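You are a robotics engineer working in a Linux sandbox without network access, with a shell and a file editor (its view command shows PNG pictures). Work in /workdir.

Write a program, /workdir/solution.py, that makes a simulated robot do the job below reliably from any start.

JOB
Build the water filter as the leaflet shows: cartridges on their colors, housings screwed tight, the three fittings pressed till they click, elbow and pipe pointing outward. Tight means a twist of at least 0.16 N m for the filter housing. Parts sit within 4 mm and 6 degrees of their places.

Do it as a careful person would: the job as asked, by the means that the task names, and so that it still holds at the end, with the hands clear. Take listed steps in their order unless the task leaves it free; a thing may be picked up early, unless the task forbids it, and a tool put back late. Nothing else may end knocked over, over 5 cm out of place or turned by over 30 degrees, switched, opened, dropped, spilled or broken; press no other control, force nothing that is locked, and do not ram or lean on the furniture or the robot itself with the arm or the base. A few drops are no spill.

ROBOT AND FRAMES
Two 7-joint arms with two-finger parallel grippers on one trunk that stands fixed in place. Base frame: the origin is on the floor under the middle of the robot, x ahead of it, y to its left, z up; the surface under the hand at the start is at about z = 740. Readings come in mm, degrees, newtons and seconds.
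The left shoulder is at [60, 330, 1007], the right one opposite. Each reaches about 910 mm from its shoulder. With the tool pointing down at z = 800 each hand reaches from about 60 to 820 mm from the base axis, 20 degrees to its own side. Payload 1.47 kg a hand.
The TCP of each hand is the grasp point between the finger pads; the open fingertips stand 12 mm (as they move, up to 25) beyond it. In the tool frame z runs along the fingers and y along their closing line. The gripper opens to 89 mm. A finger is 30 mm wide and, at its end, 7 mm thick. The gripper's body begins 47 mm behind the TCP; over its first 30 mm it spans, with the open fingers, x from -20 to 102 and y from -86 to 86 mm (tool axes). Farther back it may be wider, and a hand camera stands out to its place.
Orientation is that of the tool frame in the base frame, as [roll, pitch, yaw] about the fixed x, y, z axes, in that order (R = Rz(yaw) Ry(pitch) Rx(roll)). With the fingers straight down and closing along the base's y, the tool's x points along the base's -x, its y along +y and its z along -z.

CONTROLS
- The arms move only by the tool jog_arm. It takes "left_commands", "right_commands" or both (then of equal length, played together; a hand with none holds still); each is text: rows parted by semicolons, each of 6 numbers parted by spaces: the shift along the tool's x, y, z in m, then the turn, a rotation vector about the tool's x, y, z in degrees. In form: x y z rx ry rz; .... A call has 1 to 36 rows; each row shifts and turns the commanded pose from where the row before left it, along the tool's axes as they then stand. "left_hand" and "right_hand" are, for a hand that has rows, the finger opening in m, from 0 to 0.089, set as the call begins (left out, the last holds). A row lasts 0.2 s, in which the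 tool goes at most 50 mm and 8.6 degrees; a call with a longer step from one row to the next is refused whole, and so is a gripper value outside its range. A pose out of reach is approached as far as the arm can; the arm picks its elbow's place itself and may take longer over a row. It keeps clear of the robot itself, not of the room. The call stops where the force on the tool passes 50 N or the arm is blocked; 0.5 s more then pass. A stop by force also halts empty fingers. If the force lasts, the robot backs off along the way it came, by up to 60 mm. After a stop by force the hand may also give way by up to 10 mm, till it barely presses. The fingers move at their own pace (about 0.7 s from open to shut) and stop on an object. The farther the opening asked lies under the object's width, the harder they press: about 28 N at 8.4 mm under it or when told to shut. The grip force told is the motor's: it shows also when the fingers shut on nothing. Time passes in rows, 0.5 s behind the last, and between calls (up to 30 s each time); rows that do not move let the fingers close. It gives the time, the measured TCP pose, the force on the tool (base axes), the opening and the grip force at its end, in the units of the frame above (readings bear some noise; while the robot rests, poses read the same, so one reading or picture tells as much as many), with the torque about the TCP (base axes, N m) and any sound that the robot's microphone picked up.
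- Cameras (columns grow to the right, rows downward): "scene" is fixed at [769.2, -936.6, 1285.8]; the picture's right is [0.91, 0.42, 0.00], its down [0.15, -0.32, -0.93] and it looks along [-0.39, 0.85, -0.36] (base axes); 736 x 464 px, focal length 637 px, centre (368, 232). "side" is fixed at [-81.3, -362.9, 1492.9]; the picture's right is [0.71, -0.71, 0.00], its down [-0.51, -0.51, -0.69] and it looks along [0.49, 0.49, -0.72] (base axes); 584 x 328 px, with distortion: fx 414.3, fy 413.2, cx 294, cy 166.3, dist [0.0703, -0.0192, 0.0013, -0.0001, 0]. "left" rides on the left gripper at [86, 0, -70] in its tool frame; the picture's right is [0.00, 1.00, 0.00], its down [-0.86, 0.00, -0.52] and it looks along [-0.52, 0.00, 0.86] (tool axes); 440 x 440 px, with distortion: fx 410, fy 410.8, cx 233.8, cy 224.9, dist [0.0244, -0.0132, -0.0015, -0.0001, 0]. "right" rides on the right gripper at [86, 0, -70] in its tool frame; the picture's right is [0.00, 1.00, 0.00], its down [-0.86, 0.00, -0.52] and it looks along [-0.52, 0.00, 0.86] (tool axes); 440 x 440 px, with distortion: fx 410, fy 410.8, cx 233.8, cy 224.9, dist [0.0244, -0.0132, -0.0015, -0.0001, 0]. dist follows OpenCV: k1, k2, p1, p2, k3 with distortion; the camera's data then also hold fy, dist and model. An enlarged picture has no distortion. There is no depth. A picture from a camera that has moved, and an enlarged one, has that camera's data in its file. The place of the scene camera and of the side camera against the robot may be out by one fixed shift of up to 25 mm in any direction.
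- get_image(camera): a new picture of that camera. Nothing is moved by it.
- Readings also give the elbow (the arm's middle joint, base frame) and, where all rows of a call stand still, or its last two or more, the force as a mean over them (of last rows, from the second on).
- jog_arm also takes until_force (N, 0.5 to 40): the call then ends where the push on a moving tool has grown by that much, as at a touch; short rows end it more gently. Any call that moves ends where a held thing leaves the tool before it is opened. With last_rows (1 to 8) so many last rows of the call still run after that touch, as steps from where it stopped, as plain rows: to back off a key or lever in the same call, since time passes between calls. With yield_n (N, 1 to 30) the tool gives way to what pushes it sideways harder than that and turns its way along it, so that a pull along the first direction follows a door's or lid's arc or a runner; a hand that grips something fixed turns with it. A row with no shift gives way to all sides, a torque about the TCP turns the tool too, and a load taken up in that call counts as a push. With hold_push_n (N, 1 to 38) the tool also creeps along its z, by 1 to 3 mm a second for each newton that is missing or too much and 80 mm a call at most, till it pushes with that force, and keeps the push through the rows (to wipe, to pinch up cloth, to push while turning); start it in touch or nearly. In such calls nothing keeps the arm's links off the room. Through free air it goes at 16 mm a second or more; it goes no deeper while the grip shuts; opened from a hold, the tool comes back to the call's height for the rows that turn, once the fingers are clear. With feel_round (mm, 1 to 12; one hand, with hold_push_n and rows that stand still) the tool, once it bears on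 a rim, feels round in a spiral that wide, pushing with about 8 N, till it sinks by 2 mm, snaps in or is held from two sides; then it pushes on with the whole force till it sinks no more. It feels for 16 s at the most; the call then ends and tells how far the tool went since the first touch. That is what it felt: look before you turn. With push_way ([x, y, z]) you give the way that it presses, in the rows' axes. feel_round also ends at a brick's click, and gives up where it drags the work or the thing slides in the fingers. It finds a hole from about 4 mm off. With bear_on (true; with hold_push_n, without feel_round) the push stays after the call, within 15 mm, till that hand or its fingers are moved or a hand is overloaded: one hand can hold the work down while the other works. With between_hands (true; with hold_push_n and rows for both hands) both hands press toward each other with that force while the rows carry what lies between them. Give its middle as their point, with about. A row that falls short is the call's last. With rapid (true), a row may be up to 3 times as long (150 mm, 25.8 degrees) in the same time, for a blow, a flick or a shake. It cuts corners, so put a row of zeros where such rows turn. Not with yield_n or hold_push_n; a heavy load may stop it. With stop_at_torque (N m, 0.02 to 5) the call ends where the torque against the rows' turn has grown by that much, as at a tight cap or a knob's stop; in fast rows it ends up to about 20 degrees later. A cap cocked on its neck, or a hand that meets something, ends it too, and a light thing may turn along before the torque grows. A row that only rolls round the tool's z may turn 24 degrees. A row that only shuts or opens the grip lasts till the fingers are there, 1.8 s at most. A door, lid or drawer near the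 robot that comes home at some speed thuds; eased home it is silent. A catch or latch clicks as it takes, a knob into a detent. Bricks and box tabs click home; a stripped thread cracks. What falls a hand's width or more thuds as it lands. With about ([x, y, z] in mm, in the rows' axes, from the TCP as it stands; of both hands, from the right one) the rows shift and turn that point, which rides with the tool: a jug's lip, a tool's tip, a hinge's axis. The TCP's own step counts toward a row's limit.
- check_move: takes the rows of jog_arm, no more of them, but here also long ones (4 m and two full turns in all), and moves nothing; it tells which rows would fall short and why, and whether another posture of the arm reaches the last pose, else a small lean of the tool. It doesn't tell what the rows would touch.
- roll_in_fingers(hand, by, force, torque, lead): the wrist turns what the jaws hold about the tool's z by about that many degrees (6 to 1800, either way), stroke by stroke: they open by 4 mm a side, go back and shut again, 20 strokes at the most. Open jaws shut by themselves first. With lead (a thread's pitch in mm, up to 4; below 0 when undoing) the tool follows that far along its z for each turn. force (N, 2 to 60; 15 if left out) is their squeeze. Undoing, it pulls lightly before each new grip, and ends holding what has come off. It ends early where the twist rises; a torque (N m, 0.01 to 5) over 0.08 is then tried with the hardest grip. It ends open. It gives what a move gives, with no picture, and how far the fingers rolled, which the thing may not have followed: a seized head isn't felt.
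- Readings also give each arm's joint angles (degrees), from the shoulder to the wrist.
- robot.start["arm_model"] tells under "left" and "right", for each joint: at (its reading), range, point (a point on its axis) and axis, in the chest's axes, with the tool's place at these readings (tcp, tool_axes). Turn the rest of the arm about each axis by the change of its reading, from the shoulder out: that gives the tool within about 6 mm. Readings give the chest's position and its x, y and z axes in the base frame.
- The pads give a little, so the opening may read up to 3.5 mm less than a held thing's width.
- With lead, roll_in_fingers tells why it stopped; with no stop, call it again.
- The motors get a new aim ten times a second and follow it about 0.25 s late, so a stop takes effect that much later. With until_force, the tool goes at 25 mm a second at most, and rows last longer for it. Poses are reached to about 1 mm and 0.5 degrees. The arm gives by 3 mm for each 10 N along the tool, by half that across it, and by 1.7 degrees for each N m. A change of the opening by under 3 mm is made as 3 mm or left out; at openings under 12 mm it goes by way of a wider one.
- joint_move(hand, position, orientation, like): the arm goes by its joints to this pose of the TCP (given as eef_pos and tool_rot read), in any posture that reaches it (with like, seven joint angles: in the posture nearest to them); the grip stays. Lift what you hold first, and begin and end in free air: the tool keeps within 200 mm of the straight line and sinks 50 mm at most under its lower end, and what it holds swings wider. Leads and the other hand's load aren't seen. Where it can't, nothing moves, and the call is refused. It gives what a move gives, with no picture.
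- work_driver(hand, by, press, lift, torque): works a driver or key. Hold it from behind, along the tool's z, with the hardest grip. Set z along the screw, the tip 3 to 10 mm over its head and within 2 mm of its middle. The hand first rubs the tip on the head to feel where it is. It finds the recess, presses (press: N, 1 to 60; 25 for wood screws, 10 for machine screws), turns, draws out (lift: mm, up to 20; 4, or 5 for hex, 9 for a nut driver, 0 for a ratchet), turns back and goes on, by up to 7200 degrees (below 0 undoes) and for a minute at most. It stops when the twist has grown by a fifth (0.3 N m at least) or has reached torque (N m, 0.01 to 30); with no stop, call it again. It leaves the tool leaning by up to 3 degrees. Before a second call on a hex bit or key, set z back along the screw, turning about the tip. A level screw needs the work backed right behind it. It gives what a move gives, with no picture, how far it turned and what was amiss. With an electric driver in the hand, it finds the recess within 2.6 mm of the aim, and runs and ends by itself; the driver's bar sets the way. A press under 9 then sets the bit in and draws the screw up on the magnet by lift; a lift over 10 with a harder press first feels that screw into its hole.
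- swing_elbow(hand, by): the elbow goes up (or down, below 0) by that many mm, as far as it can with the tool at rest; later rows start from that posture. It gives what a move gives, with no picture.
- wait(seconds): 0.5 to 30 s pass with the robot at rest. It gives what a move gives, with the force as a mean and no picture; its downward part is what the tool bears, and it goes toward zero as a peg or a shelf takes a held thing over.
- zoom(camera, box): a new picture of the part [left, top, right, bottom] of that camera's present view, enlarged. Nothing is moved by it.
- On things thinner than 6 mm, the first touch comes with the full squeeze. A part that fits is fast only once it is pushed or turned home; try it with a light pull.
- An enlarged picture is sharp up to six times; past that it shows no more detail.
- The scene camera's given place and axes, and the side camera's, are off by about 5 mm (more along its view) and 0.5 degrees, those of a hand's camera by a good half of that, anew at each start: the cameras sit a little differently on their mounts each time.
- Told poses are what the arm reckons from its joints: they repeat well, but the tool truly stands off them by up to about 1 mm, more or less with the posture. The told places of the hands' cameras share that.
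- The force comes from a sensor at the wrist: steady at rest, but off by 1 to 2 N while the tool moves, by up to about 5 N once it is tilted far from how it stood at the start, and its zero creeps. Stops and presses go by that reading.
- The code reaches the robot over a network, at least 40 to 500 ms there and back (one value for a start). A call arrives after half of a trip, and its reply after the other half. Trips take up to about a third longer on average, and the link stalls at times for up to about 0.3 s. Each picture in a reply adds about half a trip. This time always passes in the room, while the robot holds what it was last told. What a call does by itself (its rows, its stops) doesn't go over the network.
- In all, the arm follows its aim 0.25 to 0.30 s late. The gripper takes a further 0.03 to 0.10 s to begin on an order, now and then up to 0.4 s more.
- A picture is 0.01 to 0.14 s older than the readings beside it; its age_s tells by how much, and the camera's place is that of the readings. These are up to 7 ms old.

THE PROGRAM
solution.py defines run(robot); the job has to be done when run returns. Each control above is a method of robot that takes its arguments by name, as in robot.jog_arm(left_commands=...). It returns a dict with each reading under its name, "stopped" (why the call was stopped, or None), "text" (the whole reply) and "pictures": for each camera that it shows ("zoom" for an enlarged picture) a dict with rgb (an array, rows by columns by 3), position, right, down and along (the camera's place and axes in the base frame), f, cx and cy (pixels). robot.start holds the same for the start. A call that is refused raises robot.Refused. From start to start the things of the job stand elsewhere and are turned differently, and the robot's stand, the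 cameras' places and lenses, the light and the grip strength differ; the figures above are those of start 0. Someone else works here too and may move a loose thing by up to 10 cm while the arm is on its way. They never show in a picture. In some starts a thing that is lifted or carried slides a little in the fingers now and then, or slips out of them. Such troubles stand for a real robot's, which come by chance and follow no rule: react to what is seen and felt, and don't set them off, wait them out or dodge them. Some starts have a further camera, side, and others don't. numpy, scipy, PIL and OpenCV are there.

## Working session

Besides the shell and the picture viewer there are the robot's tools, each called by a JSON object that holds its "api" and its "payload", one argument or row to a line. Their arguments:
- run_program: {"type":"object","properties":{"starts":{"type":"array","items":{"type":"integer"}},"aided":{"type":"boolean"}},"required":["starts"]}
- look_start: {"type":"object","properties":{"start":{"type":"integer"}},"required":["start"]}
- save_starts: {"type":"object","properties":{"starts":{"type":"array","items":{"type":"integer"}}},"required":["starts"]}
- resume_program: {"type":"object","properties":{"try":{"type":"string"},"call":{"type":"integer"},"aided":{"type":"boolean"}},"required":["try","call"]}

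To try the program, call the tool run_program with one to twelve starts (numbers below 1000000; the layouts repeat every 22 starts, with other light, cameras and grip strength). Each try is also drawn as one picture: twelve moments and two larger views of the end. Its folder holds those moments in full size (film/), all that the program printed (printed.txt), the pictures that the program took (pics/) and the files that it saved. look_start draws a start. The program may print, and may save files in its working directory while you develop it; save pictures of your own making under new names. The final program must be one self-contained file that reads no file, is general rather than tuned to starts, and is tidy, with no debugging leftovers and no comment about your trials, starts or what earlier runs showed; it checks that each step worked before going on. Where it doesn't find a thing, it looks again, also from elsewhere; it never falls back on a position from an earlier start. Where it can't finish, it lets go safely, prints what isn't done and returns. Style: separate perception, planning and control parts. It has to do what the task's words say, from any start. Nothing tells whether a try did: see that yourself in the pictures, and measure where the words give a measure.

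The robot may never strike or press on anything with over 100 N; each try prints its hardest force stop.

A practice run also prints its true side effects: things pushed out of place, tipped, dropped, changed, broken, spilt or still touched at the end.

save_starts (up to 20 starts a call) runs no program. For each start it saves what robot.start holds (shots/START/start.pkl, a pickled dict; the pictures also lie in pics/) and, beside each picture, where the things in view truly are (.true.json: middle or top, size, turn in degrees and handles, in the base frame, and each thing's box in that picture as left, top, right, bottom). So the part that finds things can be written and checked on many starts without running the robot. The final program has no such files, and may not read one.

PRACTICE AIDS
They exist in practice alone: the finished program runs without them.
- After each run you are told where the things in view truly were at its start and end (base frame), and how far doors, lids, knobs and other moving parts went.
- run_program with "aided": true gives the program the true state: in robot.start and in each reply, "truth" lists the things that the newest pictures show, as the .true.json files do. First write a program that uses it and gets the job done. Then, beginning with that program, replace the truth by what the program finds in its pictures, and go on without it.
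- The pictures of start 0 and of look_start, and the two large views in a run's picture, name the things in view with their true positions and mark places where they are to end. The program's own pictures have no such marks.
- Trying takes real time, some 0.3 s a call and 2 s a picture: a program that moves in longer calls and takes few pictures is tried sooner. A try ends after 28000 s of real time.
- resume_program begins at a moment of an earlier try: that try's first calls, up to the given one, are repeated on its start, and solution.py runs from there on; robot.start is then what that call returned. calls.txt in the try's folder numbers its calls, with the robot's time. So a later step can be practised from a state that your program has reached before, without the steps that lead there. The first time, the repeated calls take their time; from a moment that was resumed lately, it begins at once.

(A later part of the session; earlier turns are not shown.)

View /workdir/view/a.png

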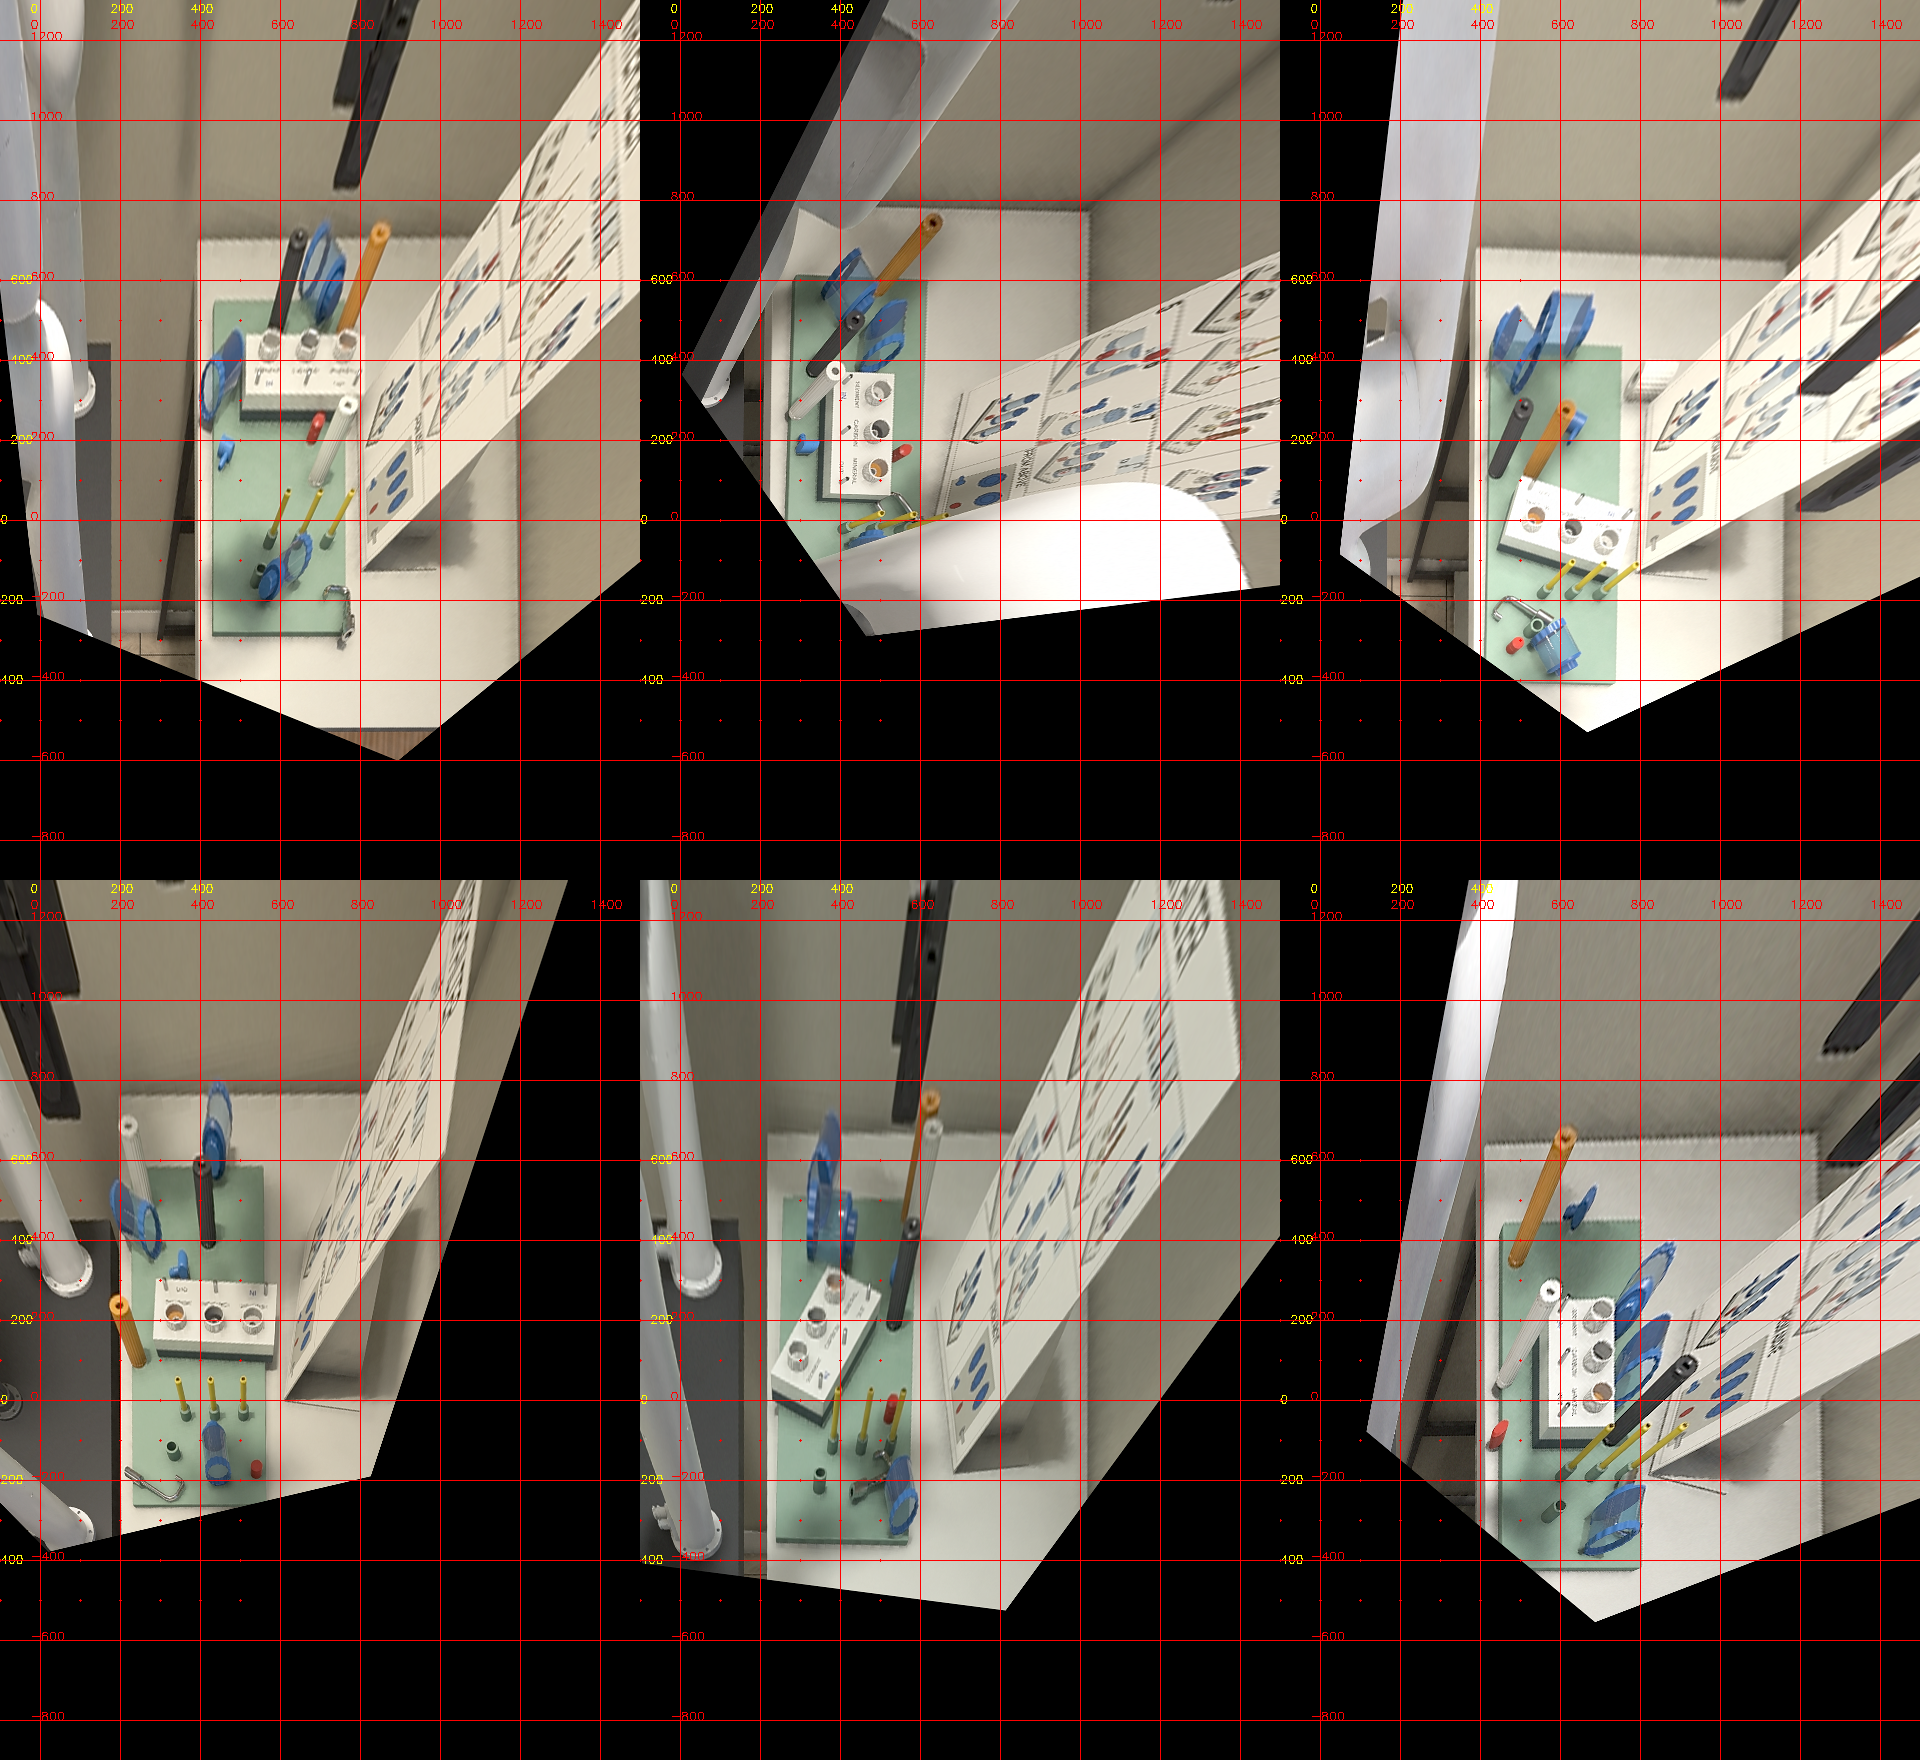

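```bash
cd /workdir; ls -la . src dev runs; wc -l src/*.py dev/*.py
```

```text
.:
total 80
drwxr-xr-x  9 agent agent  4096 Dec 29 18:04 .
drwxr-xr-x 22 root  root   4096 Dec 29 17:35 ..
drwxr-xr-x  2 agent agent  4096 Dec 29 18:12 dev
drwxr-xr-x  2 agent agent  4096 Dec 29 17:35 pics
drwxr-xr-x  7 agent agent  4096 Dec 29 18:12 runs
drwxr-xr-x 42 agent agent  4096 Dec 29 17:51 shots
-rw-r--r--  1 agent agent 39764 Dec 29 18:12 solution.py
drwxr-xr-x  2 agent agent  4096 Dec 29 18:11 src
drwxr-xr-x  3 agent agent  4096 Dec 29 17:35 start0
drwxr-xr-x  2 agent agent  4096 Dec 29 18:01 view

dev:
total 56
drwxr-xr-x 2 agent agent 4096 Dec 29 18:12 .
drwxr-xr-x 9 agent agent 4096 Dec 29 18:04 ..
-rw-r--r-- 1 agent agent 1541 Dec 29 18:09 ds.py
-rw-r--r-- 1 agent agent 1382 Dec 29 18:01 grip_view.py
-rw-r--r-- 1 agent agent  639 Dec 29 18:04 lib.py
-rw-r--r-- 1 agent agent 1468 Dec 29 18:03 meas.py
-rw-r--r-- 1 agent agent 1073 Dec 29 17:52 mini.py
-rw-r--r-- 1 agent agent  687 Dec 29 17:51 sheet.py
-rw-r--r-- 1 agent agent  623 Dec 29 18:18 t.py
-rw-r--r-- 1 agent agent 2589 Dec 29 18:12 t2.py
-rw-r--r-- 1 agent agent 1058 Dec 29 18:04 t_kin.py
-rw-r--r-- 1 agent agent 1418 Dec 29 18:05 x_dims.py
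-rw-r--r-- 1 agent agent 3297 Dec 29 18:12 x_phys.py
-rw-r--r-- 1 agent agent 1020 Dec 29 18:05 xlib.py

runs:
total 28
drwxr-xr-x 7 agent agent 4096 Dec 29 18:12 .
drwxr-xr-x 9 agent agent 4096 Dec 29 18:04 ..
drwxr-xr-x 4 agent agent 4096 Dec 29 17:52 003_start0
drwxr-xr-x 4 agent agent 4096 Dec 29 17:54 004_start0
drwxr-xr-x 4 agent agent 4096 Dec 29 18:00 005_start0
drwxr-xr-x 4 agent agent 4096 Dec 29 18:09 006_start7
drwxr-xr-x 4 agent agent 4096 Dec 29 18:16 007_start7

src:
total 56
drwxr-xr-x 2 agent agent  4096 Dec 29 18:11 .
drwxr-xr-x 9 agent agent  4096 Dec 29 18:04 ..
-rw-r--r-- 1 agent agent   454 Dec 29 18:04 00_head.py
-rw-r--r-- 1 agent agent 10908 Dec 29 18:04 10_geometry.py
-rw-r--r-- 1 agent agent  4859 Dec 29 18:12 20_kit.py
-rw-r--r-- 1 agent agent  6752 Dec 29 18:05 30_robot_model.py
-rw-r--r-- 1 agent agent  8534 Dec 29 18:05 40_vision.py
-rw-r--r-- 1 agent agent  3938 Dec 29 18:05 60_control.py
   15 src/00_head.py
  250 src/10_geometry.py
  124 src/20_kit.py
  134 src/30_robot_model.py
  178 src/40_vision.py
  100 src/60_control.py
   24 dev/ds.py
   28 dev/grip_view.py
   14 dev/lib.py
   27 dev/meas.py
   25 dev/mini.py
   16 dev/sheet.py
    9 dev/t.py
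   35 dev/t2.py
   18 dev/t_kin.py
   22 dev/x_dims.py
   55 dev/x_phys.py
   23 dev/xlib.py
 1097 total
```

```bash
cd /workdir; cat src/00_head.py src/10_geometry.py src/20_kit.py
```

```text
"""Builds the water filter with two arms.

Parts of this file: geometry, the kit's models, the robot's model, perception,
planning, control and the job itself. Lengths are in mm, angles in degrees
unless a name says otherwise, and a pose is a 4 x 4 matrix.
"""
import itertools
from dataclasses import dataclass, field
from functools import lru_cache

import cv2
import numpy as np
from scipy import ndimage
from scipy.spatial.transform import Rotation


# =============================================================================
# Geometry
# =============================================================================

X, Y, Z = np.eye(3)


def unit(v):
    v = np.asarray(v, float)
    return v / np.maximum(np.linalg.norm(v, axis=-1, keepdims=True), 1e-12)


def make_pose(rotation=None, position=(0, 0, 0)):
    pose = np.eye(4)
    if rotation is not None:
        pose[:3, :3] = rotation
    pose[:3, 3] = position
    return pose


def shift(x, y=None, z=None):
    return make_pose(position=x if y is None else (x, y, z))


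def turn(axis, degrees, about=(0, 0, 0)):
    rotation = Rotation.from_rotvec(unit(axis) * np.radians(degrees)).as_matrix()
    return make_pose(rotation, np.asarray(about) - rotation @ about)


def inverse(pose):
    return np.linalg.inv(pose)


def apply(pose, points):
    """Points moved by one pose, or by a stack of poses (then one set per pose)."""
    points = np.asarray(points, float)
    if pose.ndim == 2:
        return points @ pose[:3, :3].T + pose[:3, 3]
    return points @ pose[:, :3, :3].transpose(0, 2, 1) + pose[:, None, :3, 3]


def rotation_vector(rotation):
    return Rotation.from_matrix(rotation).as_rotvec()


def angle_between(a, b):
    return np.degrees(np.arccos(np.clip(unit(a) @ unit(b), -1, 1)))


def heading(v):
    return np.degrees(np.arctan2(v[1], v[0]))


def wrap(degrees):
    return (degrees + 180) % 360 - 180


def level(degrees):
    """The horizontal unit vector with this heading."""
    return np.array([np.cos(np.radians(degrees)), np.sin(np.radians(degrees)), 0])


def perpendicular(axis):
    return unit(np.cross(axis, X if abs(axis[0]) < 0.8 else Y))


def nudged(pose, step, pivot):
    """The pose turned by step[3:] (radians) about the pivot, then shifted by step[:3]."""
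    rotation = Rotation.from_rotvec(step[3:]).as_matrix()
    return make_pose(rotation, pivot - rotation @ pivot + step[:3]) @ pose


def difference(pose, reference, local_point):
    """The step for nudged() that leads from the reference to the pose."""
    return np.r_[apply(pose, local_point) - apply(reference, local_point),
                 rotation_vector(pose[:3, :3] @ reference[:3, :3].T)]


def interpolate(start, end, count):
    """count poses on the straight way from start (left out) to end."""
    step = difference(end, start, np.zeros(3))
    return [nudged(start, step * k / count, start[:3, 3]) for k in range(1, count + 1)]


class Box:
    def __init__(self, low, high, pose=None):
        low, high = np.array(low, float), np.array(high, float)
        self.half = np.abs(high - low) / 2
        self.pose = (np.eye(4) if pose is None else pose) @ shift((low + high) / 2)
        self.centre, self.reach = self.pose[:3, 3], np.linalg.norm(self.half)

    def moved(self, pose):
        return Box(-self.half, self.half, pose @ self.pose)

    def distance(self, points):
        over = np.abs((points - self.centre) @ self.pose[:3, :3]) - self.half
        outside = np.maximum(over, 0)
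        return np.sqrt((outside * outside).sum(-1)) + np.minimum(over.max(-1), 0)

    def hides(self, points, eye):
        start = (points - self.centre) @ self.pose[:3, :3]
        ray = (eye - points) @ self.pose[:3, :3] + 1e-9
        one, other = (-self.half - start) / ray, (self.half - start) / ray
        enter, leave = np.minimum(one, other).max(-1), np.maximum(one, other).min(-1)
        return (enter < leave) & (leave > 0) & (enter < 1)

    def surface(self, spacing):
        axes = [np.linspace(-h, h, int(np.ceil(2 * h / spacing)) + 1) for h in self.half]
        grid = np.stack(np.meshgrid(*axes), -1).reshape(-1, 3)
        return apply(self.pose, grid[(np.abs(grid) >= self.half - 1e-6).any(1)])


class Cylinder:
    def __init__(self, start, end, radius):
        self.start, self.end = np.array(start, float), np.array(end, float)
        self.radius, self.axis = radius, unit(self.end - self.start)
        self.centre = (self.start + self.end) / 2
        self.half = np.linalg.norm(self.end - self.start) / 2
        self.reach = np.hypot(self.half, radius)

    def moved(self, pose):
        return Cylinder(apply(pose, self.start), apply(pose, self.end), self.radius)

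    def distance(self, points):
        offset = points - self.centre
        along = offset @ self.axis
        radial = np.sqrt(np.maximum((offset * offset).sum(-1) - along ** 2, 0)) - self.radius
        axial = np.abs(along) - self.half
        return (np.hypot(np.maximum(radial, 0), np.maximum(axial, 0))
                + np.minimum(np.maximum(radial, axial), 0))

    def hides(self, points, eye):
        start, ray = points - self.centre, eye - points
        height, climb = start @ self.axis, ray @ self.axis + 1e-9
        a = np.maximum((ray * ray).sum(-1) - climb ** 2, 1e-9)
        b = (start * ray).sum(-1) - height * climb
        square = b * b - a * ((start * start).sum(-1) - height ** 2 - self.radius ** 2)
        root = np.sqrt(np.maximum(square, 0))
        one, other = (-self.half - height) / climb, (self.half - height) / climb
        enter = np.maximum((-b - root) / a, np.minimum(one, other))
        leave = np.minimum((-b + root) / a, np.maximum(one, other))
        return (square > 0) & (enter < leave) & (leave > 0) & (enter < 1)

    def surface(self, spacing):
        u = perpendicular(self.axis)
        angles = np.linspace(0, 2 * np.pi, max(6, int(2 * np.pi * self.radius / spacing)), False)
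        ring = self.radius * (np.outer(np.cos(angles), u)
                              + np.outer(np.sin(angles), np.cross(self.axis, u)))
        middles = np.linspace(self.start, self.end, int(np.ceil(2 * self.half / spacing)) + 1)
        return (middles[:, None] + ring).reshape(-1, 3)


class Shape:
    """A rigid thing: the solids that fill it and the edges that a camera sees on it.

    Edges are fixed ones (rims and straight lines) and the outlines of cones,
    which depend on the viewpoint.
    """

    def __init__(self, spacing):
        self.spacing = spacing
        self.solids, self.screens = [], []
        self.fixed = np.zeros((0, 3, 3))        # point, tangent, way out of the material
        self.cones = np.zeros((0, 8))           # centre, axis, radius, slope
        self.bands = np.zeros((0, 9))           # opaque cones: start, axis, length, radii

    def lathe(self, profile, origin=(0, 0, 0), axis=Z, clear=()):
        """Adds a surface of revolution.

        The profile lists (radius, height, shows as a rim), with the material on
        its left. Segments named in `clear` are transparent.
        """
        origin, axis = np.array(origin, float), unit(axis)
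        u = perpendicular(axis)
        corners = np.array([p[:2] for p in profile], float)
        steps = np.diff(corners, axis=0)
        normals = unit(np.c_[steps[:, 1], -steps[:, 0]])
        for k, (radius, height, is_rim) in enumerate(profile):
            if is_rim:
                count = max(12, int(2 * np.pi * radius / self.spacing))
                angles = np.linspace(0, 2 * np.pi, count, False)
                out = np.outer(np.cos(angles), u) + np.outer(np.sin(angles), np.cross(axis, u))
                free = unit(normals[max(k - 1, 0):k + 1].sum(0))
                self._add_fixed(origin + height * axis + radius * out, np.cross(axis, out),
                                free[0] * out + free[1] * axis)
        for k, ((r0, h0), (r1, h1)) in enumerate(zip(corners, corners[1:])):
            if k not in clear:
                band = np.r_[origin + h0 * axis, axis, (h1 - h0) or 0.01, r0, r1]
                self.bands = np.vstack([self.bands, band])
            if h1 - h0 >= 2 and abs(r1 - r0) < 2 * (h1 - h0):
                count = max(1, round((h1 - h0) / self.spacing))
                for t in (np.arange(count) + 0.5) / count:
                    self.cones = np.vstack([self.cones, np.r_[
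                        origin + (h0 + t * (h1 - h0)) * axis, axis,
                        r0 + t * (r1 - r0), (r1 - r0) / (h1 - h0)]])

    def line(self, start, end, free, spacing=None):
        start, end = np.array(start, float), np.array(end, float)
        count = max(1, int(np.linalg.norm(end - start) / (spacing or self.spacing)))
        points = start + np.outer((np.arange(count) + 0.5) / count, end - start)
        self._add_fixed(points, unit(end - start) + 0 * points, unit(free) + 0 * points)

    def polygon(self, corners, up=Z, spacing=None):
        """Adds the edges of a face whose corners run anticlockwise about `up`."""
        corners = np.array(corners, float)
        for start, end in zip(corners, np.roll(corners, -1, axis=0)):
            self.line(start, end, np.cross(unit(end - start), up) + up, spacing)

    def _add_fixed(self, points, tangents, free):
        self.fixed = np.concatenate([self.fixed, np.stack([points, tangents, free], 1)])

    def edges(self, eye):
        """Points and tangents of the edges that show from `eye` (in the shape's frame)."""
        centre, axis = self.cones[:, :3], self.cones[:, 3:6]
        radius, slope = self.cones[:, 6:7], self.cones[:, 7:8]
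        height = ((eye - centre) * axis).sum(1, keepdims=True)
        aside = eye - centre - height * axis
        cosine = (radius + slope * height) / (np.linalg.norm(aside, axis=1, keepdims=True) + 1e-9)
        sine = np.sqrt(np.maximum(1 - cosine ** 2, 0))
        found = [self.fixed]
        for side in (1, -1):
            out = cosine * unit(aside) + side * sine * np.cross(axis, unit(aside))
            outline = np.stack([centre + radius * out, unit(axis + slope * out), out], 1)
            found.append(outline[np.abs(cosine[:, 0]) < 0.95])
        points, tangents, free = np.concatenate(found).transpose(1, 0, 2)
        shown = ~self.hides(points + 0.3 * free, eye)
        return points[shown], tangents[shown]

    def hides(self, points, eye):
        start, axis = self.bands[:, :3], self.bands[:, 3:6]
        length, r0, r1 = self.bands[:, 6:].T
        ray = eye - points
        height, climb = points @ axis.T - (start * axis).sum(1), ray @ axis.T
        slope = (r1 - r0) / length
        radius, growth = r0 + slope * height, slope * climb
        a = (ray * ray).sum(1)[:, None] - climb ** 2 - growth ** 2 + 1e-9
        b = (points * ray).sum(1)[:, None] - ray @ start.T - height * climb - radius * growth
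        c = ((points ** 2).sum(1)[:, None] - 2 * points @ start.T + (start ** 2).sum(1)
             - height ** 2 - radius ** 2)
        square = b * b - a * c
        root = np.sqrt(np.maximum(square, 0))
        hidden = np.zeros(len(points), bool)
        for t in ((-b - root) / a, (-b + root) / a):
            part = (height + t * climb) / length
            hidden |= ((square > 0) & (t > 0) & (t < 1) & (part >= 0) & (part <= 1)).any(1)
        for screen in self.screens:
            hidden |= screen.hides(points, eye)
        return hidden


# =============================================================================
# The kit's models
# =============================================================================
# A part's frame has its origin in the middle of the end that meets the base,
# z along its axis and x toward its barb or spout. The base's frame lies on its
# plate, with x from IN to OUT and y from the pins to the sockets. The board's
# frame lies on its top, with x toward the risers' holders and y toward the leaflet.

TABLE_TOP = 740.0
BOARD_THICKNESS = 12.0
BOARD_HALF = np.array([420.0, 165.0])
BASE_THICKNESS = 32.0
NECK_HEIGHT = 12.0
PIN_HEIGHT = 13.0
SOCKETS = [np.array([x, 26.0, 0]) for x in (-88, 0, 88)]
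PINS = {"elbow": np.array([-115.0, -47, 0]), "knob": np.array([0.0, -47, 0]),
        "pipe": np.array([115.0, -47, 0])}
RISER_HOLDERS = [np.array([205.0, y, 0]) for y in (-30, 40, 110)]
PIPE_HOLDER = np.array([300.0, -60, 0])
HOLDER_HEIGHT = 22.0


def rectangle(half, height=0.0):
    return [(x * half[0], y * half[1], height) for x, y in ((-1, -1), (1, -1), (1, 1), (-1, 1))]


def base_shape():
    shape = Shape(3.0)
    shape.solids = [Box((-140, -70, -BASE_THICKNESS), (140, 70, 0))]
    shape.polygon(rectangle((140, 70)), spacing=7)
    for socket in SOCKETS:
        shape.solids.append(Cylinder(socket, socket + NECK_HEIGHT * Z, 24.5))
        shape.lathe([(24.3, 0, 0), (24.3, 11.4, 0), (20.3, 11.4, 1), (20.3, 0, 0), (7.1, 0, 1),
                     (7.1, -12, 0)], socket)
    for pin in PINS.values():
        shape.solids.append(Cylinder(pin, pin + PIN_HEIGHT * Z, 5))
        shape.lathe([(5, 0, 0), (5, 12, 0), (4, 13, 1), (0, 13, 0)], pin)
    return shape


def holder_shape():
    shape = Shape(2.5)
    shape.solids = [Cylinder((0, 0, 0), HOLDER_HEIGHT * Z, 15.5)]
    shape.lathe([(15.4, 0, 0), (15.4, 21, 0), (14.6, 22, 0), (11.4, 22, 1), (11.4, 0, 0)])
    return shape


def board_shape():
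    shape = Shape(3.0)
    shape.solids = [Box((*-BOARD_HALF, -BOARD_THICKNESS), (*BOARD_HALF, 0))]
    shape.solids += [Cylinder(place, place + 16 * Z, 12.5) for place in RISER_HOLDERS]
    shape.polygon(rectangle(BOARD_HALF), spacing=12)
    return shape


def riser_shape():
    shape = Shape(2.0)
    shape.solids = [Cylinder((0, 0, 0), 68 * Z, 7)]
    shape.lathe([(4.3, 5, 0), (4.3, 0, 1), (5.8, 0, 0), (7, 1.2, 1), (7, 66.8, 1), (5.8, 68, 0),
                 (4.3, 68, 1), (4.3, 63, 0)])
    return shape


def cartridge_shape():
    shape = Shape(3.0)
    shape.solids = [Cylinder((0, 0, 0), 80 * Z, 20)]
    shape.lathe([(8, 10, 0), (8, 1.5, 1), (9.5, 0, 0), (19.7, 0.3, 1), (19.7, 79.7, 1),
                 (9.5, 80, 0), (8, 78.5, 1), (8, 70, 0)])
    return shape


def housing_shape():
    shape = Shape(3.0)
    shape.solids = [Cylinder((0, 0, 0), 16 * Z, 29), Cylinder(16 * Z, 93 * Z, 28),
                    Cylinder(93 * Z, 110 * Z, 17)]
    shape.lathe([(25.5, 0, 0), (28.3, 0, 1), (28.3, 16, 1), (27.7, 16, 0), (27.7, 84, 1),
                 (27.7, 89, 1), (24, 93, 1), (16.9, 93, 0), (16.9, 108, 0), (14.7, 110, 1),
                 (0, 110, 0)], clear=(3,))
    return shape


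def knob_shape():
    shape = Shape(2.0)
    shape.solids = [Cylinder((0, 0, 0), 24 * Z, 14)]
    shape.lathe([(5.2, 8, 0), (5.2, 1.2, 1), (6.4, 0, 0), (13.9, 0.3, 1), (13.9, 21, 1),
                 (11, 24, 1), (0, 24, 0)])
    return shape


def elbow_shape():
    shape = Shape(2.0)
    barb = 24.5 * Z
    shape.solids = [Cylinder((0, 0, 0), 34 * Z, 12), Cylinder(barb + 12 * X, barb + 29 * X, 6.2),
                    Cylinder(barb + 29 * X, barb + 35 * X, 5)]
    shape.lathe([(5.2, 8, 0), (5.2, 1.2, 1), (6.4, 0, 0), (11.9, 0.3, 1), (11.9, 14, 1),
                 (11.9, 32, 1), (10, 34, 1), (0, 34, 0)])
    shape.lathe([(5.4, 11, 0), (5.4, 21, 0), (6.4, 21, 0), (5, 27, 0), (6.4, 27, 0), (4, 35, 1),
                 (0, 35, 0)], barb, X)
    return shape


def _arc(centre, radius, degrees):
    return [np.array(centre) + radius * np.array([np.cos(a), 0, np.sin(a)])
            for a in np.radians(degrees)]


PIPE_PATH = np.array([40 * Z, *_arc((22, 0, 103), 22, (180, 157, 135, 112, 90)),
                      *_arc((43, 0, 113), 12, (90, 60, 30, 0)), (55, 0, 100)])


def pipe_shape():
    shape = Shape(2.5)
    shape.solids = [Cylinder((0, 0, 0), 40 * Z, 11)]
    shape.solids += [Cylinder(PIPE_PATH[a], PIPE_PATH[b], 5.5)
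                     for a, b in ((0, 1), (1, 3), (3, 5), (5, 6), (6, 8), (8, 10))]
    shape.lathe([(5.2, 8, 0), (5.2, 1.2, 0), (6.4, 0, 0), (10.9, 0.3, 1), (10.9, 14, 1),
                 (10.9, 38.2, 1), (9.5, 40, 0), (0, 40, 0)])
    for start, end in zip(PIPE_PATH, PIPE_PATH[1:]):
        length = np.linalg.norm(end - start)
        shape.lathe([(4.8, 0, 0), (4.8, length, 0)], start, end - start)
    shape.lathe([(4.8, -1, 0), (4.8, 0, 1), (0, 0, 0)], PIPE_PATH[-1], -Z)
    return shape
```

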